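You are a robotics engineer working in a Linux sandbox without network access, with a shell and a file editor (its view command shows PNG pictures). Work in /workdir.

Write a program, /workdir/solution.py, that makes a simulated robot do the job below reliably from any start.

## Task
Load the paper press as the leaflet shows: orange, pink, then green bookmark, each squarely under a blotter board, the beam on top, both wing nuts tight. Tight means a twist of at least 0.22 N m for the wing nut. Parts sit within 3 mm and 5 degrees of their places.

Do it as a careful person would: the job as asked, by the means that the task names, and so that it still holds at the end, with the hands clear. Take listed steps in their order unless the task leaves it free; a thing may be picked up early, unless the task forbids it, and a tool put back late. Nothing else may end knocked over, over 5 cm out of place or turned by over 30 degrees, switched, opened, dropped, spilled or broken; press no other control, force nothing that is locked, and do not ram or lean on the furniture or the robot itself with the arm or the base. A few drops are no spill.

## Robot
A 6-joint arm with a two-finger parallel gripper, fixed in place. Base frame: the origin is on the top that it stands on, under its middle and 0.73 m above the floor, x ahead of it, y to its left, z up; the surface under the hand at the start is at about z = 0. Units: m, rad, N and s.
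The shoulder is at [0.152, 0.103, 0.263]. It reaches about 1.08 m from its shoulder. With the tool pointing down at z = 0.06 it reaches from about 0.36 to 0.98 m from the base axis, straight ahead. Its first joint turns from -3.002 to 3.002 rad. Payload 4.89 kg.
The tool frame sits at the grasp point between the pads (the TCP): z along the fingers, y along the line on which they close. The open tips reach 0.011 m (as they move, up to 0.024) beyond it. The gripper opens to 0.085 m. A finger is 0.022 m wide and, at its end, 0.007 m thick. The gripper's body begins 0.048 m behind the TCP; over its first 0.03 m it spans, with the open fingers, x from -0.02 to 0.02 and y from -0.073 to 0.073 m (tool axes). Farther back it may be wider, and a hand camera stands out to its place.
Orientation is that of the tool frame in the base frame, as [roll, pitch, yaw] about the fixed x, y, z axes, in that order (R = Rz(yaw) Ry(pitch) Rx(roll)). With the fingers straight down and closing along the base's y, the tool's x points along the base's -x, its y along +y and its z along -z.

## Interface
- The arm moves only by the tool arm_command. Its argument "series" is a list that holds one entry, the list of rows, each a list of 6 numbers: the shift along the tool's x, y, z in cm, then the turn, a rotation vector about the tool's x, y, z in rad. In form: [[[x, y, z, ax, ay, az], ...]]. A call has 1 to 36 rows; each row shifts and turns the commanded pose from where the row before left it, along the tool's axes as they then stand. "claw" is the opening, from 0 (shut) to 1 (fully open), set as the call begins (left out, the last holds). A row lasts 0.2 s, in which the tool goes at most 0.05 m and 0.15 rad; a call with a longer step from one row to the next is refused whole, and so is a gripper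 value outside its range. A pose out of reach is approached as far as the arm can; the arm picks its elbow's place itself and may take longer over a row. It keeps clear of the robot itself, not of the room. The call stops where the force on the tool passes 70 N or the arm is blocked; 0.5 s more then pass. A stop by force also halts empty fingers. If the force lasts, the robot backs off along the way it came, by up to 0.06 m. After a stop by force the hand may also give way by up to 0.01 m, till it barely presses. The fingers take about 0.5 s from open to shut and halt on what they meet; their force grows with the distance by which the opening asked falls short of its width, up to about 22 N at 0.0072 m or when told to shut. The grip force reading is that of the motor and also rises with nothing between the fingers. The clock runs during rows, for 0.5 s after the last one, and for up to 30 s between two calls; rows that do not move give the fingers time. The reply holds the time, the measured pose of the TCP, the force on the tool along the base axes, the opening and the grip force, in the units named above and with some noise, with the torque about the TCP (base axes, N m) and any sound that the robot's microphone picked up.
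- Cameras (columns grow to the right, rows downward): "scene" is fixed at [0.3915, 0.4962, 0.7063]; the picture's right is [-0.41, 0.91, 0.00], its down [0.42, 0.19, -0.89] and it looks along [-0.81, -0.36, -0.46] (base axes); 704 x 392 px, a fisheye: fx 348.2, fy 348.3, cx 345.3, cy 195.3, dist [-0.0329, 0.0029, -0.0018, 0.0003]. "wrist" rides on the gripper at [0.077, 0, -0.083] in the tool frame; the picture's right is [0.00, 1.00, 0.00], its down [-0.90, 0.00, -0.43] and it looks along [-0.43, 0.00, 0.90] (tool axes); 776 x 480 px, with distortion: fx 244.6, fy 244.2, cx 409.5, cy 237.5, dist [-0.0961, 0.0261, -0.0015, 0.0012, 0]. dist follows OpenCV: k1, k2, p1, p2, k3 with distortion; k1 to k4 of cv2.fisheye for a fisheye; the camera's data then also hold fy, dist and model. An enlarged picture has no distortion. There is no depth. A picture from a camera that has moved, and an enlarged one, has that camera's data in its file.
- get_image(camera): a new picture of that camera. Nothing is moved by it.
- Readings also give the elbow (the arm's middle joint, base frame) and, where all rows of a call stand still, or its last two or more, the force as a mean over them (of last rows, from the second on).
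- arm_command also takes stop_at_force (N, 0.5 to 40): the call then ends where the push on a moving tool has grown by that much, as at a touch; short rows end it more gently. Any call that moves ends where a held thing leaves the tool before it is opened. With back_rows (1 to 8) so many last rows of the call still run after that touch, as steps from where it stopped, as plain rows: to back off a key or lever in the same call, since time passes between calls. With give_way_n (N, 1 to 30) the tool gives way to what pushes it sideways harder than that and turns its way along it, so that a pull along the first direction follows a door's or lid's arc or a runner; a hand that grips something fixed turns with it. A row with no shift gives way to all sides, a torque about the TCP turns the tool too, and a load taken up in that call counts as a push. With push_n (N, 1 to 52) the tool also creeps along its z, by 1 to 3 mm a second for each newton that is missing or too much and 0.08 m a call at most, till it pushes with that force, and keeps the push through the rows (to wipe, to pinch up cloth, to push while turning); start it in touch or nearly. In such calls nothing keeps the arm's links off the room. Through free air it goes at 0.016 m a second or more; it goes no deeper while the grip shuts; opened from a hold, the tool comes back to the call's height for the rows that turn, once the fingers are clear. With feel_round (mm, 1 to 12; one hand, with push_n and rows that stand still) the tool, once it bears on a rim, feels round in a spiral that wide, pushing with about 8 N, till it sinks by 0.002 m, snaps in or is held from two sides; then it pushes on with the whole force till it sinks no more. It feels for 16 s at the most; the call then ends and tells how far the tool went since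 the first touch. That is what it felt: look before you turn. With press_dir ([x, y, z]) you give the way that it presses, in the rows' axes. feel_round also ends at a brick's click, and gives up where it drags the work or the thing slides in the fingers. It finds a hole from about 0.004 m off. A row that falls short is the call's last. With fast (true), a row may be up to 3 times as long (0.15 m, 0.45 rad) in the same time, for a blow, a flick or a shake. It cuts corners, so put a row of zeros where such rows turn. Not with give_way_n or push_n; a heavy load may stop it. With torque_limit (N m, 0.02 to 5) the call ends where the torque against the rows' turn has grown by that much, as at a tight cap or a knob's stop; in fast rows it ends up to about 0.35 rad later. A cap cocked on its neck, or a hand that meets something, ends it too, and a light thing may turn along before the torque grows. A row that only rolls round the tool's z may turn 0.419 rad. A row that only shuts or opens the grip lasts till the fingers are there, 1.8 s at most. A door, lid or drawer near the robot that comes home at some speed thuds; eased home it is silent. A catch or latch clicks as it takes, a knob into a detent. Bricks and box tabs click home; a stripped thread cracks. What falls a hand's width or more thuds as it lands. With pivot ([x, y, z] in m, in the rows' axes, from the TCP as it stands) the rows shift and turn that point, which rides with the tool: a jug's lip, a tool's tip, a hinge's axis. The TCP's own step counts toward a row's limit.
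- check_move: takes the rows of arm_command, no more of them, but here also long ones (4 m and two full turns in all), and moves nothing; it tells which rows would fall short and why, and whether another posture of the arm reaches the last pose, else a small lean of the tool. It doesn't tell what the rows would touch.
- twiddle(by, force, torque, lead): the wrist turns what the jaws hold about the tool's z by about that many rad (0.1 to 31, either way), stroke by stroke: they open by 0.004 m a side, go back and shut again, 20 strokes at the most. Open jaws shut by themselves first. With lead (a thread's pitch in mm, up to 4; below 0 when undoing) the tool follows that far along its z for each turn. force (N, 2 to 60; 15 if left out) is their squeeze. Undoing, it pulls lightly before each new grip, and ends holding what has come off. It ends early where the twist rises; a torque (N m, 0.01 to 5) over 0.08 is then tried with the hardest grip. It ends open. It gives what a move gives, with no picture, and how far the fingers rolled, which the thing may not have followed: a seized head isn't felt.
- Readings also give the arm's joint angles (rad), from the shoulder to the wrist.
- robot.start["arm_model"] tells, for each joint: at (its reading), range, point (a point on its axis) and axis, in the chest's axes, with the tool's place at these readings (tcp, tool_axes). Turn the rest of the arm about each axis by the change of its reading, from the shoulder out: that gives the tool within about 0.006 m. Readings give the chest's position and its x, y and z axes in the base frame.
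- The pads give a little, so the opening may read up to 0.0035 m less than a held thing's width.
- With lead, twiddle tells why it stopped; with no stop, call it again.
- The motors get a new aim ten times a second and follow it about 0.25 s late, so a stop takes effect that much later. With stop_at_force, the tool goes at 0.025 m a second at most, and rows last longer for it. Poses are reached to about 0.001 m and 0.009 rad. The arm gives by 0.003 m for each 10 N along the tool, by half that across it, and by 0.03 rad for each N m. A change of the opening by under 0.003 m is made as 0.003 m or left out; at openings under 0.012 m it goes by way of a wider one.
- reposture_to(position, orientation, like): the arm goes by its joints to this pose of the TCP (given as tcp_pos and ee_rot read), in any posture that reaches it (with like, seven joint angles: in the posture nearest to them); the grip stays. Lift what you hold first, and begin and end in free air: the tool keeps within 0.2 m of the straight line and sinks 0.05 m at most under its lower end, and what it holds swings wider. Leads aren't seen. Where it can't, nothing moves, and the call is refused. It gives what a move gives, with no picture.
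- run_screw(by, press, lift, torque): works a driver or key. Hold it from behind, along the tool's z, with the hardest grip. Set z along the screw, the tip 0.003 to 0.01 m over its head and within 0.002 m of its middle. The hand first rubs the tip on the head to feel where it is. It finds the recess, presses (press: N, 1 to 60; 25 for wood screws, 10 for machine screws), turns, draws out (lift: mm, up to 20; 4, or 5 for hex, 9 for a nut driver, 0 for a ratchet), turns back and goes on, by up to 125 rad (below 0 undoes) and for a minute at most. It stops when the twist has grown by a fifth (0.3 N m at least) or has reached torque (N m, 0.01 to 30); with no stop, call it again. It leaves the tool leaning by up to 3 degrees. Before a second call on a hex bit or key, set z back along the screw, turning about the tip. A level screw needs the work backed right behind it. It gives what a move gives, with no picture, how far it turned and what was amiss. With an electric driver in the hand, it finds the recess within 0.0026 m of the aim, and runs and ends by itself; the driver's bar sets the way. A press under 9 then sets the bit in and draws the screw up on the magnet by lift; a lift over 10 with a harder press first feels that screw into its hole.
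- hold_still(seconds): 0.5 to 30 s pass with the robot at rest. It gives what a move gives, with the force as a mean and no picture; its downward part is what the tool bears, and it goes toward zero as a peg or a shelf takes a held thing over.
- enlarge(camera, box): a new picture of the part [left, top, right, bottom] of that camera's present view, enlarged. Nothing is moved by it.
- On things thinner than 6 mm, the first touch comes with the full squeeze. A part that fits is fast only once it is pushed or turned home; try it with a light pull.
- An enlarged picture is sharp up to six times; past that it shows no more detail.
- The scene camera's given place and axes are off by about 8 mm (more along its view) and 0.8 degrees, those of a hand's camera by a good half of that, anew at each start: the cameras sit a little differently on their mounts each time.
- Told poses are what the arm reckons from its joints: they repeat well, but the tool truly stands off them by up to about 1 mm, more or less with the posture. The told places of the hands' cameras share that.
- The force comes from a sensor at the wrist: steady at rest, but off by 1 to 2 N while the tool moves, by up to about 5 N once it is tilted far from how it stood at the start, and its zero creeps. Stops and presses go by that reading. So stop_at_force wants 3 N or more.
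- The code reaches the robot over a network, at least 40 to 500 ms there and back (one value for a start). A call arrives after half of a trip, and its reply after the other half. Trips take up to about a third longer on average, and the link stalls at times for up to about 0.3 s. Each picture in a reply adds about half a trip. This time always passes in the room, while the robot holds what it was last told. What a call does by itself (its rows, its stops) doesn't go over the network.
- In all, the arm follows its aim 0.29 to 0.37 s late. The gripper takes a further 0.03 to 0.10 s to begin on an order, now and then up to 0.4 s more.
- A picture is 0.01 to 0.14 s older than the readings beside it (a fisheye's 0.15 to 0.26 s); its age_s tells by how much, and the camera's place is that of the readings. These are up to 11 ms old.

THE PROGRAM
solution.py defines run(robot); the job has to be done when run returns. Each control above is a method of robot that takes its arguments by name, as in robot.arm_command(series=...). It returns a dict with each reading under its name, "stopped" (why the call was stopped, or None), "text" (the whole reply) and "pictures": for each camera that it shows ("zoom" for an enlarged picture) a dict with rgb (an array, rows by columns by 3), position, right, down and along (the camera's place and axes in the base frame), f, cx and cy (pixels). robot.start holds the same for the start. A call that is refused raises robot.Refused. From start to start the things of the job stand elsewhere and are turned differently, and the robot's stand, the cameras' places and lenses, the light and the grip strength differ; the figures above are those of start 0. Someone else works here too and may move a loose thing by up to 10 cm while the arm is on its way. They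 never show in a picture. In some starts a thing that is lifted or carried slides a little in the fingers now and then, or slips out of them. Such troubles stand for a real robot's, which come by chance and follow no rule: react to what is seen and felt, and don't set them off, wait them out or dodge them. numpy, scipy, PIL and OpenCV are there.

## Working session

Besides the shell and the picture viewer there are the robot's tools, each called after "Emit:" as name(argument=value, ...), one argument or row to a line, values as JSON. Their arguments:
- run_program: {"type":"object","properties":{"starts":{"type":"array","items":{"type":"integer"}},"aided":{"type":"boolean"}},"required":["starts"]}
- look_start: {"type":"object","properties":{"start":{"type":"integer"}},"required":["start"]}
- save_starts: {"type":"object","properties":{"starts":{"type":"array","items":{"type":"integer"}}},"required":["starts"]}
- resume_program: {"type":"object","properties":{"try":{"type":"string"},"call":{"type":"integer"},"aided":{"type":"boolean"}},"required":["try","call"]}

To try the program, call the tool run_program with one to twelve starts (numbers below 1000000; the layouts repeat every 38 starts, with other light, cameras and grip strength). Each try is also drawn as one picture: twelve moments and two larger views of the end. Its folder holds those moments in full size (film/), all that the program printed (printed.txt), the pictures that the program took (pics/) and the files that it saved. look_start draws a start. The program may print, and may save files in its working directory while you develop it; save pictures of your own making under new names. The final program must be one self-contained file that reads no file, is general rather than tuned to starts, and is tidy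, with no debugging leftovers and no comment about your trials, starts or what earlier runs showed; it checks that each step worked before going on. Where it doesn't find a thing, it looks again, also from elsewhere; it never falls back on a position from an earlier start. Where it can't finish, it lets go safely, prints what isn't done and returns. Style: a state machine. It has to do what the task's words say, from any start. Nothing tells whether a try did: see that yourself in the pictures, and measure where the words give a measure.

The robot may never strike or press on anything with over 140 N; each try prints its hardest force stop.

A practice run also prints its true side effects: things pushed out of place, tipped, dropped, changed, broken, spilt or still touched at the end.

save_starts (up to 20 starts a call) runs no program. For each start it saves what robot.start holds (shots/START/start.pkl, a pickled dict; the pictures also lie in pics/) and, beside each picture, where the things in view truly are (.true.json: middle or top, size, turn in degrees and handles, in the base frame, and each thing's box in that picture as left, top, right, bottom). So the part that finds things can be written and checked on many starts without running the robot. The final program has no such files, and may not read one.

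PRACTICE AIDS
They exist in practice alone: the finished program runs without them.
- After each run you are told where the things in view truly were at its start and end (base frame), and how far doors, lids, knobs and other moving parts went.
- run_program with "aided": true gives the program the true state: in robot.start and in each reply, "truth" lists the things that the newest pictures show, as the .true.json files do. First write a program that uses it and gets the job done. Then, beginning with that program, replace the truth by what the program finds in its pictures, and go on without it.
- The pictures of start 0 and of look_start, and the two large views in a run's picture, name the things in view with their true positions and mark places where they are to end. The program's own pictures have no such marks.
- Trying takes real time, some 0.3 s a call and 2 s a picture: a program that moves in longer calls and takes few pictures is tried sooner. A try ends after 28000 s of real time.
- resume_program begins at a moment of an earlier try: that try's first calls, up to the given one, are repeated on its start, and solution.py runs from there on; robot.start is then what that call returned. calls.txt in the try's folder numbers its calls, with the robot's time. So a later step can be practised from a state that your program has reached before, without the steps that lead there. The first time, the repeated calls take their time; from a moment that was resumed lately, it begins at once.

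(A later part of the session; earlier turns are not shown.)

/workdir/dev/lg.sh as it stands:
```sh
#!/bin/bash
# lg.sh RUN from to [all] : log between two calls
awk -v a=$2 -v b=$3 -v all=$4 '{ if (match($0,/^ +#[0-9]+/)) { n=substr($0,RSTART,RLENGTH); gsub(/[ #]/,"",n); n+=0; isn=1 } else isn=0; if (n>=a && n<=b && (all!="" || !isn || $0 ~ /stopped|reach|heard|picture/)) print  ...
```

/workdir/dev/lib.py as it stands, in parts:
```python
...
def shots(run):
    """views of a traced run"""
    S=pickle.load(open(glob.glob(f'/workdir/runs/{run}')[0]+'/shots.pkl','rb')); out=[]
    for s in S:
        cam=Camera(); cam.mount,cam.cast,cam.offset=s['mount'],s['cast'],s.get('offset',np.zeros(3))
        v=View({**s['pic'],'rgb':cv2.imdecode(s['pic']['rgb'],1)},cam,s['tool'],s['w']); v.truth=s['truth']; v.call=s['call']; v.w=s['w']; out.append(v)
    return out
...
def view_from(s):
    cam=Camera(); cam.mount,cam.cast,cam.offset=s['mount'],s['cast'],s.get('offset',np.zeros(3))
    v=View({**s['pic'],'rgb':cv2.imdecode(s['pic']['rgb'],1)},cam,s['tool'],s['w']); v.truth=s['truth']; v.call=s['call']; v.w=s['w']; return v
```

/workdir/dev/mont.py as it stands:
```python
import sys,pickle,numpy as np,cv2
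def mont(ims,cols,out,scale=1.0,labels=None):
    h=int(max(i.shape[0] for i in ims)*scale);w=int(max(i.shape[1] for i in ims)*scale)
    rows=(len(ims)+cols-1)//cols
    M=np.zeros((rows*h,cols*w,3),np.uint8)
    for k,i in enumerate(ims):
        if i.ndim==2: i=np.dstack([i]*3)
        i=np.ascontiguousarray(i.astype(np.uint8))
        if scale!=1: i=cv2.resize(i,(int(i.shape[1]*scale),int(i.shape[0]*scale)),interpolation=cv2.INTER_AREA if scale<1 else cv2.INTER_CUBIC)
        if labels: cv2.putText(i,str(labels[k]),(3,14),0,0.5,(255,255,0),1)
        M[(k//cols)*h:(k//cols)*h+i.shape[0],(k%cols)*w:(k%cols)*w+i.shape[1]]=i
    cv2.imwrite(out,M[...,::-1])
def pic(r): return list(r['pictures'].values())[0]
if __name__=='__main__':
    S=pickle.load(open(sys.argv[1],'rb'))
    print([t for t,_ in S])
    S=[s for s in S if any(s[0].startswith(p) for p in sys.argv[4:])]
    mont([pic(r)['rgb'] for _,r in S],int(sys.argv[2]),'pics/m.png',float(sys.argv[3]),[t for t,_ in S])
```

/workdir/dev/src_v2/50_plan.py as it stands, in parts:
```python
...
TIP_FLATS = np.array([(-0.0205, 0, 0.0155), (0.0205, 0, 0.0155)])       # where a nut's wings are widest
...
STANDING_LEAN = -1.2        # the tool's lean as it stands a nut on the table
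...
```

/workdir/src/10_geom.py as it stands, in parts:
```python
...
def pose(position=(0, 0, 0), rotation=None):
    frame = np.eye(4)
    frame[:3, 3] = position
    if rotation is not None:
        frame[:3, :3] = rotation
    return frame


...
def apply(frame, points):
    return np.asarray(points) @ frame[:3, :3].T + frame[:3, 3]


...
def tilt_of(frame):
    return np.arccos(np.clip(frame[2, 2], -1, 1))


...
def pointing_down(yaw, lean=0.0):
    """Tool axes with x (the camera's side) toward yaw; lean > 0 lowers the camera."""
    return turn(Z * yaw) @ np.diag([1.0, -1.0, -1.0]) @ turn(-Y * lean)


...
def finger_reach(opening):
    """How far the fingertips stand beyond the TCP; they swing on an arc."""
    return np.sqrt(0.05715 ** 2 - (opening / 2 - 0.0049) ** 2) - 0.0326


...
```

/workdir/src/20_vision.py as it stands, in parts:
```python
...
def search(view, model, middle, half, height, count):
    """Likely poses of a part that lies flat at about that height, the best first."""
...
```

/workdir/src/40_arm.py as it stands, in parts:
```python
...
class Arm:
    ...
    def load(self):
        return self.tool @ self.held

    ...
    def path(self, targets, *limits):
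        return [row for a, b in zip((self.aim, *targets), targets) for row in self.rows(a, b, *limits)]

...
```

```bash
cd /workdir && cat > dev/nuts.py <<'EOF'
"""nuts.py RUN_start... : each take of a nut"""
import sys,glob,re,pickle
sys.path.insert(0,'/workdir/dev')
from lib import *
for pat in sys.argv[1:]:
  for d in sorted(glob.glob('/workdir/runs/%s*'%pat)):
    S=pickle.load(open(d+'/states.pkl','rb')); L=open(d+'/log.txt').read().split('\n')
    calls={}
    for l in L:
        m=re.match(r' +#(\d+) t',l)
        if m: calls[int(m[1])]=l
    print('==',d.split('/')[-1])
    for i,(c,n,o) in enumerate(S):
        if n!='take_nut': continue
        J=o[2]; nut=J['nut']; c2,n2,o2=S[i+1]; g=o2[2]['grip']
        t=nut[:3,2]; wing=np.degrees(np.arcsin(abs(nut[2,0])))
        s='%4d nut(%4.0f %4.0f %4.1f) tilt %3.0f wing %2.0f'%(c,*nut[:3,3]*1e3,np.degrees(tilt_of(nut)),wing)
        if g:
            g=g[2]; h=g['held']; left=np.degrees(tilt_of(pose(rotation=pointing_down(0,STANDING_LEAN))@h))
            s+=' | tips %d stands %d span %.1f lean %3.0f left %3.0f tipflat %s'%(g['by_tips'],g['stands_it'],g['span']*1e3,np.degrees(np.arcsin(g['tool'][2,0])),left,np.round((apply(h,TIP_FLATS).mean(0)-(0,0,finger_reach(g['span'])))*1e3,1))
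        ws=[re.search(r' w([\d.]+) g([\d.]+)',calls[k]).groups() for k in range(c2-2,c2+1) if k in calls]
        s+=' w '+' '.join('%s/%s'%w for w in ws)+' -> '+n2
        if n2=='park_nut':
            c3,n3,_=S[i+2]; s+=' '+n3
            st=[calls[k] for k in range(c2,c3+1) if k in calls and 'force on' in calls[k]]
            if st: s+=' '+re.search(r'\((.*?)\|',st[0])[1]
        print(s)
EOF
python dev/nuts.py 035
```

```text
== 035_start0
  32 nut(  93 -638  8.3) tilt  92 wing  0 | tips 1 stands 1 span 41.0 lean   0 left  23 tipflat [-3.  -0.  -6.8] w 40.8/10.3 40.8/10.4 40.8/21.1 -> park_nut find_nut 50.3 -531.6 26.3
  61 nut( 363 -666  8.7) tilt  91 wing  2 | tips 0 stands 0 span 22.1 lean   0 left  90 tipflat [-0.  -4.5 -7.5] w 19.2/21.5 19.2/21.6 19.2/21.6 -> park_nut find_nut -10.2 -599.5 25.7
  83 nut(  -7 -609  8.4) tilt  91 wing 21 | tips 1 stands 1 span 39.7 lean   0 left  22 tipflat [-3.  -0.  -7.1] w 39.6/10.2 39.6/11.0 0.0/17.8 -> recover
 100 nut(  10 -641  8.0) tilt  89 wing 20 | tips 1 stands 1 span 40.1 lean   0 left  22 tipflat [-3.   0.  -7.3] w 48.0/0.1 36.8/3.6 34.8/0.0 -> recover
 117 nut(   8 -642  7.4) tilt  89 wing 19 | tips 1 stands 1 span 40.2 lean   0 left  22 tipflat [-3.   0.  -6.6] w 48.0/0.1 36.8/4.4 34.8/0.1 -> recover
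 134 nut(   5 -643  7.8) tilt  90 wing 21 | tips 0 stands 0 span 22.0 lean   0 left  90 tipflat [-0.  -4.5 -6.8] w 20.8/22.4 20.8/21.5 20.8/21.5 -> park_nut find_nut -10.0 -599.5 24.3
 156 nut( -10 -609  7.7) tilt  91 wing 19 | tips 1 stands 1 span 40.0 lean   0 left  22 tipflat [-3.  -0.  -6.4] w 39.6/10.6 39.6/9.9 0.0/15.6 -> recover
 173 nut(   2 -617  8.1) tilt  91 wing 21 | tips 0 stands 0 span 22.3 lean   0 left  91 tipflat [ 0.  -4.6 -6.8] w 20.8/21.4 20.8/21.8 20.8/22.3 -> park_nut find_nut -10.0 -599.8 24.8
 196 nut( -10 -610  7.9) tilt  91 wing 21 | tips 0 stands 0 span 22.2 lean   0 left  91 tipflat [ 0.  -4.6 -6.7] w 20.8/22.0 20.8/21.3 20.8/22.4 -> park_nut find_nut -9.9 -600.0 25.5
 218 nut( -10 -610  7.8) tilt  91 wing 21 | tips 0 stands 0 span 22.2 lean   0 left  91 tipflat [ 0.  -4.6 -6.6] w 20.8/22.2 20.8/22.3 20.8/21.6 -> park_nut recover
 239 nut(  72 -445  8.0) tilt  92 wing 20 | tips 0 stands 0 span 22.5 lean   0 left  92 tipflat [ 0.1 -4.7 -6.4] w 20.8/21.3 20.8/21.0 20.8/21.8 -> park_nut recover
 267 nut(  50 -651  6.3) tilt  91 wing 20 | tips 0 stands 0 span 22.3 lean   0 left  91 tipflat [ 0.  -4.6 -4.9] w 21.2/21.4 21.2/22.1 21.2/22.1 -> park_nut find_nut -9.4 -600.5 25.3
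 289 nut( -10 -610  7.7) tilt  90 wing 21 | tips 0 stands 0 span 22.1 lean   0 left  90 tipflat [ 0.  -4.5 -6.6] w 20.8/21.6 20.8/21.7 20.8/22.4 -> park_nut find_nut -9.9 -599.5 24.4
 311 nut( -10 -610  8.2) tilt  91 wing 21 | tips 0 stands 0 span 22.2 lean   0 left  91 tipflat [ 0.  -4.6 -7. ] w 20.8/21.6 20.8/21.9 20.8/21.9 -> park_nut find_nut -10.1 -600.5 25.7
 335 nut( -10 -611  7.4) tilt  91 wing 21 | tips 0 stands 0 span 22.1 lean   0 left  90 tipflat [ 0.  -4.5 -6.3] w 20.8/21.9 20.8/21.5 20.8/22.0 -> park_nut recover
 356 nut( -21 -580  8.0) tilt  93 wing 21 | tips 0 stands 0 span 22.5 lean   0 left  92 tipflat [-5.9 -4.7 -6.3] w 16.4/15.8 16.4/15.7 16.4/16.2 -> park_nut find_nut -4.2 -599.9 25.9
 390 nut( -16 -604  7.7) tilt  92 wing 20 | tips 0 stands 0 span 22.4 lean   0 left  91 tipflat [ 0.1 -4.6 -6.1] w 20.8/21.8 20.8/21.8 20.8/22.6 -> park_nut find_nut -9.2 -600.7 25.5
 412 nut(  -9 -611  7.9) tilt  91 wing 20 | tips 1 stands 1 span 39.9 lean   0 left  22 tipflat [-3.  -0.  -6.6] w 39.6/10.3 39.6/10.6 39.6/20.6 -> park_nut recover
 433 nut(  31 -679  8.2) tilt  93 wing 20 | tips 0 stands 0 span 22.5 lean   0 left  90 tipflat [-0.1 -4.7 -6.5] w 20.8/21.8 20.8/21.8 20.8/21.4 -> park_nut find_nut -9.9 -600.0 25.1
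 455 nut( -10 -610  8.9) tilt  92 wing 21 | tips 1 stands 1 span 39.6 lean   0 left  23 tipflat [-3.   0.  -7.4] w 39.6/11.8 39.6/12.1 0.0/17.6 -> recover
 674 nut(  51 -525 -0.9) tilt   0 wing  0 | tips 1 stands 0 span 41.0 lean   0 left  69 tipflat [ 0.  0. -8.] w 40.8/10.5 40.8/10.8 40.8/21.4 -> start_nut
 763 nut(  -5 -626 -0.2) tilt   0 wing  0 | tips 1 stands 0 span 41.0 lean   0 left  69 tipflat [ 0. -0. -8.] w 40.8/10.3 40.8/10.4 40.8/21.9 -> start_nut
== 035_start11
  32 nut(  75 -482  8.7) tilt  91 wing  2 | tips 1 stands 1 span 41.1 lean   0 left  23 tipflat [-3.   0.  -7.3] w 49.3/0.1 49.3/0.1 36.0/0.1 -> recover
  52 nut(  60 -551  7.3) tilt  89 wing 19 | tips 1 stands 1 span 40.0 lean   0 left  20 tipflat [-3.  -0.  -6.5] w 39.7/10.3 39.7/10.7 39.7/20.8 -> park_nut find_nut 50.2 -532.0 26.2
  81 nut( 126 -440  8.8) tilt  91 wing  2 | tips 1 stands 1 span 41.1 lean   0 left  23 tipflat [-3.  -0.  -7.4] w 40.9/10.3 40.9/10.5 40.9/20.9 -> park_nut find_nut 50.1 -611.8 25.7
 408 nut(  50 -526 -0.5) tilt   0 wing  0 | tips 1 stands 0 span 41.0 lean   0 left  69 tipflat [ 0. -0. -8.] w 40.9/13.3 40.9/12.3 40.9/21.3 -> start_nut
 499 nut(  50 -603 -0.5) tilt   0 wing  0 | tips 1 stands 0 span 41.0 lean   0 left  69 tipflat [ 0.  0. -8.] w 40.9/12.5 40.9/12.9 40.9/21.3 -> start_nut
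== 035_start12
  45 nut( 111 -515  8.6) tilt  91 wing  1 | tips 1 stands 1 span 41.0 lean   0 left  22 tipflat [-3.   0.  -7.4] w 40.9/12.6 40.9/12.2 40.9/30.0 -> park_nut find_nut 49.6 -531.0 23.4
== 035_start16
  32 nut( 149 -499  9.0) tilt  92 wing  2 | tips 1 stands 1 span 41.1 lean   0 left  23 tipflat [-3.   0.  -7.4] w 40.8/11.7 40.8/12.3 40.8/24.0 -> park_nut find_nut 49.3 -531.6 26.0
  60 nut( 153 -385  8.5) tilt  91 wing  3 | tips 1 stands 1 span 41.1 lean   0 left  22 tipflat [-3.   0.  -7.3] w 40.8/12.0 40.8/12.7 40.8/23.7 -> park_nut find_nut 49.5 -611.3 26.7
 284 nut(  49 -526 -0.2) tilt   0 wing  0 | tips 1 stands 0 span 41.0 lean   0 left  69 tipflat [ 0.  0. -8.] w 40.8/12.1 40.8/11.6 40.8/24.0 -> start_nut
 375 nut(  50 -606 -0.2) tilt   0 wing  0 | tips 1 stands 0 span 41.0 lean   0 left  69 tipflat [ 0.  0. -8.] w 40.8/12.0 40.8/11.6 40.8/23.2 -> start_nut
 583 nut( 245 -332 77.1) tilt   0 wing  0 | tips 1 stands 0 span 41.0 lean   0 left  69 tipflat [ 0.  0. -8.] w 49.2/0.1 40.8/11.4 35.1/0.1 -> recover
 615 nut( 245 -332 76.7) tilt   0 wing  0 | tips 1 stands 0 span 41.0 lean   0 left  69 tipflat [-0.  0. -8.] w 49.2/0.2 40.8/12.5 35.1/0.1 -> recover
 647 nut( 245 -332 77.1) tilt   0 wing  0 | tips 1 stands 0 span 41.0 lean   0 left  69 tipflat [ 0.  0. -8.] w 49.2/0.0 40.8/11.6 35.1/0.0 -> recover
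 679 nut( 244 -331 76.7) tilt   0 wing  0 | tips 1 stands 0 span 41.0 lean   0 left  69 tipflat [ 0.  0. -8.] w 49.2/0.0 40.8/12.0 35.1/0.0 -> recover
 711 nut( 243 -331 76.8) tilt   0 wing  0 | tips 1 stands 0 span 41.0 lean   0 left  69 tipflat [-0.  0. -8.] w 49.2/0.0 40.8/11.8 36.0/0.2 -> recover
 750 nut( 242 -330 76.7) tilt   0 wing  0 | tips 1 stands 0 span 41.0 lean   0 left  69 tipflat [ 0.  0. -8.] w 48.9/0.1 40.8/11.6 34.8/0.0 -> recover
 782 nut( 242 -329 76.6) tilt   0 wing  0 | tips 1 stands 0 span 41.0 lean   0 left  69 tipflat [ 0.  0. -8.] w 49.2/0.0 40.8/11.8 34.5/0.1 -> recover
 821 nut( 242 -329 76.8) tilt   0 wing  0 | tips 1 stands 0 span 41.0 lean   0 left  69 tipflat [ 0.  0. -8.] w 49.2/0.1 40.8/11.8 35.1/0.1 -> recover
 860 nut( 242 -329 76.7) tilt   0 wing  0 | tips 1 stands 0 span 41.0 lean   0 left  69 tipflat [ 0.  0. -8.] w 49.2/0.0 40.8/12.3 35.1/0.1 -> recover
 900 nut( 243 -328 76.8) tilt   0 wing  0 | tips 1 stands 0 span 41.0 lean   0 left  69 tipflat [ 0.  0. -8.] w 49.2/0.0 40.8/11.6 35.7/0.1 -> recover
 932 nut( 243 -328 77.1) tilt   0 wing  0 | tips 1 stands 0 span 41.0 lean   0 left  69 tipflat [ 0.  0. -8.] w 49.2/0.0 40.8/12.3 36.3/0.1 -> recover
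 971 nut( 243 -327 77.1) tilt   0 wing  0 | tips 1 stands 0 span 41.0 lean   0 left  69 tipflat [ 0.  0. -8.] w 49.2/0.1 40.8/12.1 35.1/0.0 -> recover
== 035_start28
  32 nut( 321 -681 12.6) tilt 125 wing  0 | tips 1 stands 1 span 41.1 lean   0 left  58 tipflat [-0.  -0.  -2.7] w 41.3/14.3 41.3/13.7 41.3/28.3 -> park_nut find_nut 50.7 -535.1 22.1
  52 nut(  48 -516 12.0) tilt 124 wing  0 | tips 1 stands 1 span 41.0 lean   0 left  55 tipflat [-3.  -0.  -2.3] w 41.3/14.1 41.3/14.6 41.3/27.9 -> park_nut find_nut 50.3 -534.6 25.9
  73 nut(  49 -516 12.4) tilt 124 wing  1 | tips 1 stands 1 span 41.1 lean   0 left  55 tipflat [-3.  -0.  -2.8] w 40.9/13.5 40.9/13.7 40.9/28.2 -> park_nut find_nut 50.1 -534.0 25.8
  93 nut(  51 -516 12.9) tilt 124 wing  1 | tips 1 stands 1 span 41.1 lean   0 left  55 tipflat [-3.  -0.  -3.2] w 40.9/13.8 40.9/14.1 40.9/28.1 -> park_nut find_nut 49.4 -533.1 26.1
 113 nut(  45 -525  7.8) tilt  91 wing 20 | tips 1 stands 1 span 39.8 lean   0 left  22 tipflat [-3.   0.  -6.7] w 39.6/14.1 39.6/13.7 39.6/27.7 -> park_nut find_nut 49.8 -531.3 25.0
 141 nut( 151 -544  7.7) tilt  90 wing  0 | tips 1 stands 1 span 41.0 lean   0 left  22 tipflat [-3.  -0.  -6.6] w 40.9/13.9 40.9/14.5 40.9/27.9 -> park_nut find_nut 51.1 -612.3 25.3
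 479 nut(  50 -526 -0.6) tilt   0 wing  0 | tips 1 stands 0 span 41.0 lean   0 left  69 tipflat [ 0. -0. -8.] w 40.9/14.3 40.9/13.7 40.9/27.8 -> start_nut
 568 nut(  51 -604 -0.2) tilt   0 wing  0 | tips 1 stands 0 span 41.0 lean   0 left  69 tipflat [ 0.  0. -8.] w 40.9/13.6 40.9/13.8 40.9/27.8 -> start_nut
== 035_start4
  32 nut( 304 -591  9.4) tilt  93 wing  1 | tips 1 stands 1 span 41.0 lean   0 left  24 tipflat [-3. -0.  0.] w 41.3/12.8 41.3/12.5 41.3/32.3 -> park_nut find_nut 50.3 -538.0 28.9
  60 nut( 162 -648  9.4) tilt  93 wing  2 | tips 1 stands 1 span 41.1 lean   0 left  24 tipflat [-3.   0.  -7.4] w 40.8/12.5 40.8/12.6 40.8/32.0 -> park_nut find_nut 49.8 -610.6 25.8
```

```bash
cd /workdir && dev/lg.sh 035_start4 247 320 a | grep -v picture | cut -c1-200
```

```text
 #247 t392.5 (241.1 -616.7 164.8|0.0 -0.2 89.5) w70.1 g0.0 F[-0.6 -0.7 -0.3] Tz0.010 q6 0.08 
 < check_press View (241.4 -598.7 29.8|0.0 0.0 89.4) (0.1s)
 < is_outlined True  (0.0s)
 < is_seated True  (0.0s)
 < check_layer choose  (0.1s)
== STATE find_part at call 248
> find_part
 < find_parts [(414.8 -580.0 27.8|0.0 0.0 90.1)]  (1.4s)
> inspect beam (414.8 -580.0 27.8|0.0 0.0 90.1)
 #249 t396.0 (370.7 -591.7 142.5|0.1 -0.3 89.9) w60.0 g0.1 F[-1.  -0.7 -0.7] Tz0.000 q6 0.28 
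 #251 t397.5 (414.5 -591.8 142.5|0.2 0.2 90.3) w60.0 g0.1 F[-1.1 -0.7 -0.7] Tz-0.010 q6 0.34 
 < inspect (415.6 -579.7 25.2|4.5 4.8 89.9)  (0.2s)
 < find_part take_part  (1.7s)
== STATE take_part at call 252
> take_part
 #254 t399.4 (420.6 -579.8 134.4|4.2 5.0 90.2) w54.0 g0.0 F[-0.5 -0.9 -0.3] Tz-0.010 q6 0.39 
 #255 t401.2 (418.9 -579.4 58.6|4.7 4.7 90.2) w54.0 g0.0 F[-1.3 -1.  -0.3] Tz0.000 q6 0.39 
 #256 t403.6 (415.9 -579.4 34.1|4.7 4.7 89.7) w54.0 g0.1 F[-0.5 -0.3  0.2] Tz-0.020 q6 0.39 
 #257 t405.2 (416.0 -579.8 34.4|4.6 4.6 89.7) w45.1 g33.6 F[-0.9 -0.6  0.1] Tz-0.010 q6 0.39
 #258 t407.2 (416.4 -579.1 54.5|4.6 4.6 89.7) w45.1 g33.7 F[-0.3 -0.8 -1.9] Tz-0.020 q6 0.39 
 < measure_held 0.0023 (0.3 0.4 10.8|-1.1 0.2 -0.9) (0.5s)
 < take_part carry_part  (0.5s)
== STATE carry_part at call 259
> carry_part
> carry (346.4 -599.8 93.8|0.0 0.0 89.4)
 < way_clear True  (0.0s)
 #261 t410.4 (346.0 -600.2 104.8|0.9 1.0 88.7) w45.1 g33.4 F[-0.1 -0.7 -1.3] Tz-0.020 q6 0.27
 < carry None  (0.1s)
 < press_is_unchanged False  (0.1s)
 ! carry_part SETBACK the press is not as it was left
== STATE recover at call 262
> recover
 < recover put_back  (0.0s)
== STATE put_back at call 262
> put_back
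 #263 t415.1 (346.3 -600.6 41.1|0.9 1.0 88.7) w43.9 g30.9 F[-0.1 -0.5 -1.3] Tz0.010 q6 0.27 stopped in row 18: FORCE
 #264 t416.1 (346.5 -600.7 41.9|0.9 1.0 88.7) w43.9 g30.9 F[-0.6 -0.6 -1.1] Tz-0.010 q6 0.27 
 #265 t417.8 (346.5 -600.7 41.8|0.9 1.0 88.2) w58.3 g0.0 F[-0.4 -0.6  0. ] Tz-0.010 q6 0.28
 < put_back review_stack  (0.0s)
== STATE review_stack at call 265
> review_stack
 #266 t419.8 (241.7 -616.3 165.5|-0.1 0.2 89.3) w70.3 g0.1 F[ 0.1 -0.6 -0.2] Tz0.010 q6 0.09 
 < check_press View (241.3 -598.8 29.8|0.0 0.0 89.6) (0.1s)
 < is_outlined True  (0.0s)
 < is_seated True  (0.0s)
 < review_stack choose  (0.1s)
== STATE find_part at call 267
> find_part
> inspect beam (346.4 -599.8 18.0|0.0 0.0 89.4)
 #268 t421.5 (301.6 -610.4 139.8|-0.1 0.2 89.3) w60.5 g0.0 F[-0.6 -0.3 -0.3] Tz0.000 q6 0.18 
 #270 t423.3 (346.0 -611.7 140.2|-0.1 0.2 89.3) w60.5 g0.1 F[-0.8 -1.   0.3] Tz-0.010 q6 0.25 
 < inspect (338.2 -600.5 27.8|-15.7 -16.2 87.8)  (0.2s)
 < find_part take_part  (0.2s)
== STATE take_part at call 271
> take_part
 < take_part drag_part  (0.0s)
== STATE drag_part at call 271
> drag_part
 #272 t424.9 (338.6 -600.9 152.2|-0.1 0.2 89.3) w0.0 g26.1 F[-0.4 -1.3  0. ] Tz-0.010 q6 0.24 
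 #273 t426.8 (338.4 -600.7 67.7|-0.0 0.2 88.8) w0.0 g26.1 F[-0.5 -0.8  0. ] Tz-0.010 q6 0.25 
 #274 t428.5 (338.3 -600.8 54.9|0.1 0.1 88.8) w0.0 g25.9 F[ 0.2 -1.   0.8] Tz0.000 q6 0.25 stopped in row 6: FORCE
 #275 t434.1 (296.5 -599.9 45.3|-0.5 -0.1 89.2) w0.0 g25.8 F[14.  -1.6  5.1] Tz0.100 q6 0.18 
 #276 t435.4 (292.2 -599.3 72.6|-0.6 -0.2 89.2) w0.0 g26.0 F[-0.7 -0.9 -0.7] Tz-0.020 q6 0.17 
 #277 t436.6 (296.1 -600.1 74.7|-0.5 -0.1 89.2) w0.0 g25.9 F[-0.6 -1.1 -0.4] Tz0.010 q6 0.18 
 < drag_part find_part  (0.0s)
== STATE find_part at call 277
> find_part
> inspect beam (293.2 -599.5 27.8|-15.7 -16.2 87.8)
 #278 t438.4 (248.2 -611.7 143.0|-0.2 -0.3 89.2) w60.0 g0.1 F[ 0.2 -0.8 -0.4] Tz0.000 q6 0.10 
 #280 t440.1 (293.6 -611.6 142.8|0.1 0.3 89.2) w60.0 g0.0 F[-0.4 -1.  -0.6] Tz-0.020 q6 0.17 
 < find_parts [(307.2 -601.0 24.1|-3.8 -4.1 89.6)]  (2.7s)
 #283 t444.8 (262.1 -612.9 140.0|-0.0 0.2 89.7) w60.0 g0.0 F[ 0.2 -1.1 -0.6] Tz-0.010 q6 0.12 
 #285 t446.3 (307.4 -612.6 139.4|-0.1 -0.1 89.7) w60.0 g0.1 F[-0.8 -0.6  0. ] Tz0.020 q6 0.18 
 < inspect (308.0 -600.6 21.9|-3.8 -4.1 89.5)  (3.2s)
 < find_part take_part  (3.2s)
== STATE take_part at call 286
> take_part
 < take_part drag_part  (0.0s)
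== STATE drag_part at call 286
> drag_part
 #287 t448.7 (307.9 -601.4 146.2|0.0 -0.2 89.7) w0.0 g27.3 F[-0.4 -1.  -0.5] Tz-0.020 q6 0.19 
 #288 t450.3 (307.8 -600.5 61.0|0.0 -0.2 89.7) w0.0 g27.8 F[ 0.1 -1.4 -0.6] Tz0.000 q6 0.19 
 #289 t452.2 (307.7 -600.5 46.5|0.0 -0.2 89.7) w0.0 g27.5 F[-0.3 -1.7  1.4] Tz-0.020 q6 0.19 stopped in row 6: FORCE
 #290 t457.9 (353.4 -600.7 47.4|-0.1 0.1 89.7) w0.0 g27.6 F[-3.8 -1.3  4.4] Tz-0.050 q6 0.26 
 #291 t459.2 (353.9 -600.9 75.9|-0.1 -0.1 89.7) w0.0 g27.6 F[-0.5 -1.3 -0.8] Tz-0.020 q6 0.26 
 < drag_part find_part  (0.0s)
== STATE find_part at call 291
> find_part
> inspect beam (353.0 -600.9 21.9|-3.8 -4.1 89.5)
 #292 t461.0 (307.6 -612.2 139.9|0.1 0.1 89.2) w60.5 g0.1 F[-0.3 -0.9  0. ] Tz0.010 q6 0.19 
 #294 t462.5 (352.8 -612.4 139.9|0.2 0.2 89.3) w60.5 g0.0 F[-0.7 -1.3 -0.7] Tz-0.010 q6 0.26 
 < inspect (352.0 -601.2 21.5|-13.1 -12.2 88.7)  (0.2s)
 < find_part take_part  (0.2s)
== STATE take_part at call 295
> take_part
 < take_part drag_part  (0.0s)
== STATE drag_part at call 295
> drag_part
 #296 t464.9 (352.1 -601.5 145.2|0.1 0.1 89.2) w0.0 g25.5 F[-1.  -1.2 -0.6] Tz0.000 q6 0.26 
 #297 t466.5 (352.1 -601.5 61.5|0.1 0.1 89.2) w0.0 g25.4 F[-0.3 -1.2 -0.2] Tz0.020 q6 0.26 
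 #298 t468.4 (351.7 -601.2 47.0|0.1 0.1 89.2) w0.0 g26.1 F[-0.3 -1.3  0.8] Tz-0.010 q6 0.26 stopped in row 6: FORCE
 #299 t474.0 (306.1 -600.7 41.8|-0.0 -0.0 89.2) w0.0 g24.2 F[ 1.3 -1.   2.4] Tz-0.010 q6 0.20 
 #300 t475.2 (305.9 -601.1 70.8|0.1 0.1 89.2) w0.0 g25.6 F[-0.5 -0.8 -1.5] Tz0.000 q6 0.20 
 < drag_part find_part  (0.0s)
== STATE find_part at call 300
> find_part
> inspect beam (307.0 -600.7 21.5|-13.1 -12.2 88.7)
 #301 t477.0 (261.3 -612.2 139.3|-0.1 -0.1 89.3) w60.7 g0.1 F[-0.3 -0.8 -0.4] Tz-0.030 q6 0.12 
 #303 t478.8 (307.3 -612.5 139.3|0.0 0.0 89.3) w60.7 g0.0 F[-0.3 -0.9 -0.7] Tz0.000 q6 0.19 
 < inspect (312.4 -601.5 17.6|4.4 4.4 88.9)  (0.2s)
 < find_part take_part  (0.2s)
== STATE take_part at call 304
> take_part
 < take_part drag_part  (0.0s)
== STATE drag_part at call 304
> drag_part
 #305 t481.1 (312.0 -601.1 141.9|-0.1 -0.1 89.3) w0.0 g27.5 F[-0.1 -1.5 -0.5] Tz-0.010 q6 0.20 
 #306 t482.7 (312.2 -601.6 56.6|-0.1 -0.1 89.3) w0.0 g27.7 F[-0.1 -0.7 -0.3] Tz0.010 q6 0.20 
 #307 t484.7 (312.4 -601.3 41.9|-0.1 -0.1 88.8) w0.0 g25.7 F[-0.4 -1.5  0.6] Tz-0.010 q6 0.21 stopped in row 6: FORCE
 #308 t490.3 (358.1 -602.7 41.9|0.0 0.0 88.7) w0.0 g24.1 F[-3.  -1.5  4.5] Tz-0.020 q6 0.28 
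 #309 t491.5 (358.7 -602.5 70.7|-0.1 -0.1 88.8) w0.0 g27.3 F[-0.4 -1.  -1.3] Tz-0.030 q6 0.28 
 < drag_part find_part  (0.0s)
== STATE find_part at call 309
> find_part
> inspect beam (357.4 -601.8 17.6|4.4 4.4 88.9)
 #310 t493.3 (312.0 -612.7 139.4|0.0 -0.2 88.8) w60.7 g0.0 F[ 0.1 -1.1 -0.1] Tz0.000 q6 0.21 
 #312 t495.1 (357.7 -613.5 139.4|0.1 -0.1 88.8) w60.7 g0.2 F[-0.6 -0.6 -1.1] Tz-0.010 q6 0.27 
 < inspect (353.2 -603.1 16.8|4.4 4.4 89.3)  (0.2s)
 < find_part take_part  (0.2s)
== STATE take_part at call 313
> take_part
 #315 t496.9 (357.7 -603.7 124.9|4.5 4.3 89.3) w53.5 g0.1 F[-0.2 -1.3 -0.2] Tz-0.020 q6 0.30 
 #316 t498.5 (356.6 -603.4 50.7|4.5 4.3 89.3) w53.5 g0.0 F[-0.5 -1.1 -0.3] Tz-0.030 q6 0.30 
 #317 t500.8 (354.9 -603.7 31.1|4.4 4.2 89.1) w53.5 g0.4 F[-0.5 -1.   0.6] Tz-0.020 q6 0.30 stopped in row 8: FORCE
 ! take_part SETBACK the fingers came down on something at the beam
== STATE recover at call 317
> recover
> release
 #318 t502.6 (355.0 -603.6 31.1|4.4 4.2 89.1) w65.5 g0.0 F[-0.3 -0.5 -0.1] Tz-0.010 q6 0.30
 #319 t504.2 (355.2 -603.5 71.2|4.3 4.3 89.1) w65.5 g0.0 F[-0.1 -1.  -1. ] Tz-0.040 q6 0.30 
 < release None  (0.0s)
 < recover choose  (0.0s)
== STATE find_part at call 319
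> find_part
> inspect beam (353.2 -603.1 16.8|4.4 4.4 89.3)
 #320 t506.1 (307.8 -615.1 140.5|-0.2 -0.2 89.3) w59.5 g0.1 F[-0.3 -1.  -0.6] Tz-0.010 q6 0.19 
```

```bash
cd /workdir && dev/lg.sh 035_start11 279 402 a | grep -v picture | cut -c1-150 | sed 's/ Tz.*q6 [-0-9.]*//' | head -120
```

```text
 < check_press View (255.2 -439.2 29.7|0.0 0.0 90.7) (0.1s)
 < is_outlined True  (0.0s)
 < is_seated True  (0.0s)
 < check_layer choose  (0.1s)
== STATE find_part at call 279
> find_part
 < find_parts [(419.0 -426.8 25.4|0.0 0.0 92.6)]  (1.3s)
> inspect beam (419.0 -426.8 25.4|0.0 0.0 92.6)
 #280 t423.5 (374.7 -440.7 139.8|-0.1 0.4 92.6) w60.5 g0.1 F[ 0.4  0.4 -0.3] 
 #282 t425.1 (420.1 -438.3 140.6|-0.3 0.1 92.6) w60.5 g0.0 F[-0.4  0.3 -0.3] 
 < inspect (418.0 -427.6 25.1|0.0 0.0 92.9)  (0.2s)
 < find_part take_part  (1.5s)
== STATE take_part at call 283
> take_part
 #285 t426.9 (418.2 -428.1 134.3|-0.3 0.0 92.6) w54.2 g0.0 F[ 0.4 -0.2  0.1] 
 #286 t428.8 (417.9 -427.4 58.8|-0.1 -0.1 93.1) w54.2 g0.0 F[0.3 0.2 0.2] 
 #287 t431.2 (417.9 -427.4 33.5|-0.1 -0.1 93.1) w54.2 g0.0 F[ 0.3 -0.6 -0.1] 
 #288 t432.8 (417.8 -427.5 33.6|-0.2 -0.0 93.1) w44.0 g21.7 F[ 0.  -1.2 -0.3]
 #289 t434.6 (417.8 -427.3 53.5|-0.2 -0.0 93.1) w44.0 g21.7 F[ 0.3  0.3 -1.8] 
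 < measure_held 0.0010 (0.5 -0.7 8.3|-0.0 -0.2 0.3) (0.6s)
 < take_part carry_part  (0.7s)
== STATE carry_part at call 290
> carry_part
> carry (360.2 -437.9 93.7|0.0 0.0 90.7)
 < way_clear True  (0.0s)
 #292 t438.1 (361.1 -438.4 102.5|0.3 0.1 91.0) w44.0 g21.8 F[ 0.8 -0.2 -1.4]
 < carry None  (0.0s)
 < is_outlined True  (0.0s)
 < press_is_unchanged True  (0.1s)
 < measure_held 0.0003 (0.3 -0.5 8.4|-0.3 -0.3 0.3) (0.6s)
 < carry_part lay_part  (0.8s)
== STATE lay_part at call 294
> lay_part
> thread_part
> align 0.0360 [0. 0. 0.] (361.2 -438.1 130.1|0.3 0.1 91.0) (255.8 -439.5 130.1|0.5 0.0 91.0)
 #295 t441.5 (255.5 -438.9 122.2|0.8 0.2 90.9) w44.0 g21.8 F[ 0.8  0.1 -0.8] 
 #296 t442.7 (255.8 -439.8 122.0|0.7 0.1 91.0) w44.0 g22.0 F[ 0.2  0.5 -1.3] 
 < measure_held 0.0009 (0.6 -0.8 8.7|-0.3 -0.6 0.3) (0.1s)
 #298 t444.4 (255.9 -440.0 122.6|0.7 0.1 91.0) w44.0 g21.7 F[-0.1  0.  -1. ] 
 < measure_held 0.0006 (0.4 -0.7 8.3|-0.4 -0.5 0.2) (0.4s)
 < align None  (0.5s)
 #300 t447.3 (256.0 -439.8 112.3|0.7 0.1 91.0) w44.0 g21.2 F[ 0.4  0.3 -1. ] 
 < measure_held 0.0125 (0.7 0.6 2.0|-0.4 -4.1 -0.5) (0.6s)
> align 0.0360 [0. 0. 0.] (256.2 -439.9 123.7|0.7 0.1 91.0) (254.7 -440.0 123.7|3.6 -2.9 90.1)
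 #302 t449.9 (254.3 -440.7 116.8|3.3 -3.0 90.0) w44.0 g21.5 F[1.2 0.8 1.3] 
 #303 t451.1 (255.0 -440.4 116.1|3.3 -2.8 89.7) w44.0 g22.1 F[-0.8  0.1  1.6] 
 #304 t452.3 (254.9 -439.6 115.0|3.6 -2.9 90.3) w44.0 g21.9 F[ 1.2 -0.5  0.5] 
 #305 t453.6 (254.9 -439.6 115.0|3.6 -2.9 90.3) w44.0 g21.9 F[ 1.7 -0.4  0.3] 
 < measure_held 0.0097 (1.8 -0.8 9.3|-0.6 -5.6 0.1) (0.6s)
 #307 t455.7 (255.8 -441.9 123.2|5.0 -4.1 90.6) w44.0 g21.8 F[-0.1  0.1 -1.3] 
 < measure_held 0.0070 (1.7 0.1 4.7|-0.4 -7.1 -0.3) (0.2s)
 #309 t457.4 (255.3 -441.2 118.4|5.8 -5.1 90.1) w44.0 g21.2 F[ 0.4  0.2 -1.4] 
 < measure_held 0.0027 (1.6 0.6 3.2|-0.3 -7.7 -0.5) (0.1s)
 < align None  (0.8s)
 #311 t460.0 (255.0 -441.3 108.6|6.2 -5.9 90.2) w44.0 g22.2 F[ 0.3 -0.3 -1.7] stopped in row 7: FORCE
 #312 t461.2 (255.0 -441.2 107.2|6.0 -5.9 90.2) w44.0 g21.8 F[ 0.5 -0.4 -0.6] 
 < measure_held 0.0069 (2.2 1.5 -0.6|-0.3 -9.6 -1.3) (0.5s)
> align 0.0360 [1. 0. 0.] (255.2 -441.3 120.8|6.0 -5.9 90.2) (253.7 -441.2 120.8|7.8 -7.2 89.2)
 #314 t463.7 (255.3 -442.0 114.1|7.1 -6.8 89.9) w44.0 g21.5 F[ 3.4 -1.5  0.9] 
 #315 t464.9 (255.7 -441.8 113.2|7.6 -7.4 89.3) w44.0 g21.9 F[ 4.5 -4.6  0.4] 
 #316 t466.1 (254.8 -441.6 112.3|7.6 -7.3 89.5) w44.0 g21.7 F[ 5.4 -5.8  0. ] 
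 #317 t467.4 (254.8 -441.6 112.3|7.7 -7.4 89.4) w44.0 g21.9 F[ 5.4 -5.7 -0.1] 
 < measure_held 0.0028 (2.2 1.6 -0.1|0.1 -11.0 -1.8) (0.5s)
 #319 t469.4 (254.9 -441.7 113.7|8.6 -8.6 88.5) w44.3 g22.1 F[ 4.7 -6.4 -0.3] 
 #320 t470.6 (254.9 -441.7 113.6|8.6 -8.6 88.5) w44.3 g22.2 F[ 4.3 -6.3 -0.3] 
 < measure_held 0.0032 (2.0 1.1 2.0|0.4 -10.4 -1.6) (0.1s)
 #322 t472.3 (254.2 -441.2 114.4|8.2 -8.6 88.4) w44.3 g21.7 F[ 2.6 -7.3 -3.4] 
 #323 t473.5 (254.5 -441.1 115.0|8.0 -8.4 88.4) w44.0 g21.9 F[ 0.5 -6.6 -3.3] 
 #324 t474.7 (254.5 -441.1 115.0|8.0 -8.4 88.4) w44.0 g21.6 F[ 0.6 -6.6 -3.2] 
 #325 t475.9 (255.5 -441.1 115.5|8.2 -8.4 88.1) w44.0 g21.9 F[-1.1 -5.1 -4. ] 
 < measure_held 0.0112 (1.5 -0.4 7.6|0.0 -7.0 -0.4) (0.1s)
 < align None  (0.7s)
 #327 t477.9 (256.0 -440.2 112.2|6.8 -6.4 89.3) w44.0 g22.0 F[ 0.2 -0.5 -0.6] stopped in row 4: FORCE
 #328 t479.1 (255.8 -441.3 111.9|6.1 -6.0 89.6) w44.0 g22.7 F[-2.6  0.1 -0.2] 
 < measure_held 0.0034 (1.0 0.2 4.8|0.0 -6.7 -0.4) (0.1s)
> align 0.0360 [-1.  0.  0.] (255.9 -441.2 126.4|6.1 -6.0 89.6) (255.0 -440.7 126.4|5.3 -5.3 90.2)
 #330 t481.1 (254.4 -440.9 118.7|4.9 -5.2 90.5) w44.0 g22.1 F[-0.4  0.5 -0.7] 
 #331 t482.3 (254.3 -440.8 118.5|4.9 -5.1 90.6) w44.0 g21.7 F[-0.5  0.3 -0.7] 
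 #332 t483.5 (253.3 -441.1 117.9|4.9 -5.3 90.7) w44.0 g21.8 F[ 0.2  0.3 -0.7] 
 #333 t484.8 (254.2 -440.6 118.7|5.0 -5.2 90.6) w44.0 g21.7 F[ 0.1  0.1 -1.6] 
 < measure_held 0.0002 (1.2 0.2 4.8|-0.2 -6.8 -0.3) (0.5s)
 < align None  (0.5s)
 #335 t487.8 (254.4 -440.8 108.2|5.7 -5.0 90.5) w44.0 g21.3 F[-0.7  0.2 -0.9] 
 < measure_held 0.0068 (1.3 -0.7 9.1|-0.3 -5.3 0.1) (0.5s)
> align 0.0360 [0. 1. 0.] (254.3 -440.7 130.7|5.7 -5.0 90.5) (256.0 -441.3 130.7|4.5 -3.9 90.7)
 #337 t490.4 (255.9 -439.7 122.7|4.3 -3.7 90.6) w44.0 g22.0 F[ 0.8  0.3 -1.1] 
 < measure_held 0.0002 (1.3 -0.9 9.0|-0.4 -5.4 0.1) (0.5s)
 < align None  (0.5s)
 #339 t493.6 (255.9 -440.1 113.6|3.9 -3.3 90.5) w44.0 g22.2 F[ 0.   1.1 -0.1] stopped in row 7: FORCE
 #340 t494.9 (255.9 -440.3 114.1|4.3 -4.0 90.6) w44.0 g21.6 F[ 0.1 -0.3  1.7] 
 < measure_held 0.0043 (1.5 -1.1 11.1|-0.2 -6.7 0.2) (0.1s)
> align 0.0360 [ 0. -1.  0.] (256.0 -440.0 132.5|4.3 -4.0 90.6) (256.4 -442.0 132.5|5.5 -5.1 90.8)
 #342 t496.9 (256.8 -442.6 123.2|5.4 -5.2 91.1) w44.0 g22.0 F[ 0.   0.3 -1.2] 
 #343 t498.1 (256.0 -444.1 125.1|5.4 -5.2 91.1) w44.0 g22.1 F[ 0.  -0.2 -1.6] 
 #344 t499.3 (256.5 -442.6 124.6|5.4 -5.2 91.1) w44.0 g22.1 F[ 0.6 -0.4 -1.6] 
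 < measure_held 0.0049 (1.7 -0.4 8.3|-0.1 -8.0 0.0) (0.2s)
 #346 t501.1 (255.4 -443.4 122.1|6.2 -6.3 90.3) w44.0 g21.4 F[ 0.  -0.2 -1.1] 
 < measure_held 0.0036 (1.5 -1.0 10.3|-0.2 -7.0 0.2) (0.1s)
 #348 t502.7 (256.6 -442.7 123.5|6.0 -5.4 90.9) w44.0 g21.5 F[ 0.3  0.  -1.8] 
 < measure_held 0.0011 (1.4 -0.9 10.9|-0.5 -6.7 0.2) (0.2s)
 < align None  (0.4s)
 #350 t505.2 (256.6 -442.7 117.1|6.0 -5.0 90.9) w44.0 g21.9 F[-0.3  0.  -0.7] stopped in row 6: FORCE
 #351 t506.4 (256.6 -442.8 117.1|6.0 -5.0 90.9) w44.0 g21.7 F[ 0.3  0.5 -0.2] stopped in row 3: FORCE
 ! thread_part SETBACK the beam caught on a stud
 ! lay_part SETBACK the beam caught on a stud
== STATE recover at call 351
> recover
 < recover put_back  (0.0s)
== STATE put_back at call 351
> put_back
> carry (360.2 -437.9 38.0|0.0 0.0 90.7)
 < way_clear False  (0.0s)
 < way_clear True  (0.0s)
 #353 t508.5 (256.5 -442.7 132.8|6.0 -5.0 90.9) w44.0 g22.1 F[ 0.6  0.4 -1.8] 
 #354 t510.7 (361.5 -440.1 48.4|6.0 -5.0 90.8) w44.0 g21.7 F[ 0.4  0.3 -1. ] 
 < carry None  (0.0s)
 #355 t512.3 (361.3 -440.5 41.0|6.0 -5.0 90.9) w44.0 g21.1 F[-0.1 -0.2  1. ] stopped in row 4: FORCE
 #356 t513.3 (361.2 -440.4 41.5|6.0 -5.0 90.9) w44.0 g21.9 F[ 0.6  0.1 -0.9] 
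 #357 t514.9 (361.2 -440.2 41.7|6.0 -5.0 90.9) w58.3 g0.0 F[ 0.2 -0.2  0.1]
 < put_back review_stack  (0.1s)
```

```bash
cd /workdir && cat dev/lib.py dev/show.py; grep -n "picture" runs/035_start11/log.txt | awk '{print $2,$4}' | tr '\n' ' ' | cut -c1100-1500; echo; grep -n "picture" runs/035_start4/log.txt | awk '{print $2,$4}' | tr '\n' ' ' | cut -c700-1200
```

```text
import sys,glob,pickle,time
sys.path.insert(0,'/workdir/dev')
for _f in sorted(glob.glob('/workdir/src/*.py')): exec(compile(open(_f).read(),_f,'exec'))
from mont import mont,pic
np.set_printoptions(precision=2,suppress=True,linewidth=170)
def mkview(r,cam): return View(pic(r),cam,pose(*r['tool']),r.get('w',.085))
def draw(view,fits,scale=1):
    im=cv2.resize(np.clip(view.rgb,0,255).astype(np.uint8),None,fx=scale,fy=scale)
    for f in fits:
        for m in f.matches:
            if m.view is view:
                u=view.project(apply(f.frame,m.points));ag=m.agree(f.frame)
                for p,a,v in zip(u,ag,m.visible): cv2.circle(im,tuple(np.round((p+.5)*scale-.5).astype(int)),1,(0,255,0) if a else (255,0,0) if v else (0,0,255),-1)
    return im
def data():
    for f in sorted(glob.glob('/workdir/runs/012_*/shots.pkl')): yield int(f.split('start')[1].split('/')[0]),pickle.load(open(f,'rb'))
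NAME={'press base':'base','blotter board':'board','press beam':'beam','beam rest':'beam rest','orange bookmark':'orange','pink bookmark':'pink','green bookmark':'green'}
def truth(T,kind):
    return [flat_pose([*t['centre'][:2],{'base':.03,'beam rest':.008}.get(kind,t['foot_top_z'][1])],np.radians(t['yaw'])) for t in T if NAME.get(t['name'])==kind]
def shots(run):
    """views of a traced run"""
    S=pickle.load(open(glob.glob(f'/workdir/runs/{run}')[0]+'/shots.pkl','rb')); out=[]
    for s in S:
        cam=Camera(); cam.mount,cam.cast,cam.offset=s['mount'],s['cast'],s.get('offset',np.zeros(3))
        v=View({**s['pic'],'rgb':cv2.imdecode(s['pic']['rgb'],1)},cam,s['tool'],s['w']); v.truth=s['truth']; v.call=s['call']; v.w=s['w']; out.append(v)
    return out
def F6(x,y,z,a,b,c): return pose(np.array([x,y,z])/1e3,turn(np.radians([a,b,c])))
def view_from(s):
    cam=Camera(); cam.mount,cam.cast,cam.offset=s['mount'],s['cast'],s.get('offset',np.zeros(3))
    v=View({**s['pic'],'rgb':cv2.imdecode(s['pic']['rgb'],1)},cam,s['tool'],s['w']); v.truth=s['truth']; v.call=s['call']; v.w=s['w']; return v
exec(open('/workdir/dev/lib.py').read())
V=shots(sys.argv[1]); I=[int(i) for i in sys.argv[4:]]
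mont([V[i].rgb for i in I],int(sys.argv[2]),'/workdir/pics/m.png',float(sys.argv[3]),I)
08 138 #572 139 #574 140 #576 141 #578 142 #580 143 #582 144 #584 145 #620 146 #622 147 #624 148 #626 149 #628 150 #630 151 #632 152 

295 93 #302 94 #304 95 #311 96 #313 97 #321 98 #323 99 #331 100 #333 101 #341 102 #343 103 #344 104 #346 105 #348 106 #357 107 #359 108 #367 109 #369 110 #377 111 #379 112 #380 113 #382 114 #384 115 #392 116 #394 117 #402 118 #404 119 #412 120 #414 121 #415 122 #417 123 #419 124 #427 125 #429 126 #438 127 #440 128 #448 129 #450 130 #451 131 #453 132 #455 133 #463 134 #465 135 #473 136 #475 137 #484 138 #486 139 #487 140 #489 141 #491 142 #499 143 #501 144 #510 145 #512 146 #520 147 #522 148 #523 
```

```bash
cd /workdir && cat > dev/at.py <<'EOF'
"""at.py cols scale RUN:call ... : pictures by call number"""
exec(open('/workdir/dev/lib.py').read())
ims=[];lab=[];C={}
for a in sys.argv[3:]:
    run,calls=a.split(':')
    S=C.setdefault(run,pickle.load(open(glob.glob(f'/workdir/runs/{run}')[0]+'/shots.pkl','rb')))
    for c in calls.split(','):
        s=min(S,key=lambda s:abs(s['call']-int(c))); ims.append(view_from(s).rgb); lab.append(s['call'])
mont(ims,int(sys.argv[1]),'/workdir/pics/m.png',float(sys.argv[2]),lab); print([i.shape for i in ims])
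EOF
python dev/at.py 3 0.7 035_start11:290,299,301 035_start4:250,252,262
```

```text
[(481, 776, 3), (481, 776, 3), (481, 776, 3), (481, 776, 3), (481, 776, 3), (481, 776, 3)]
```

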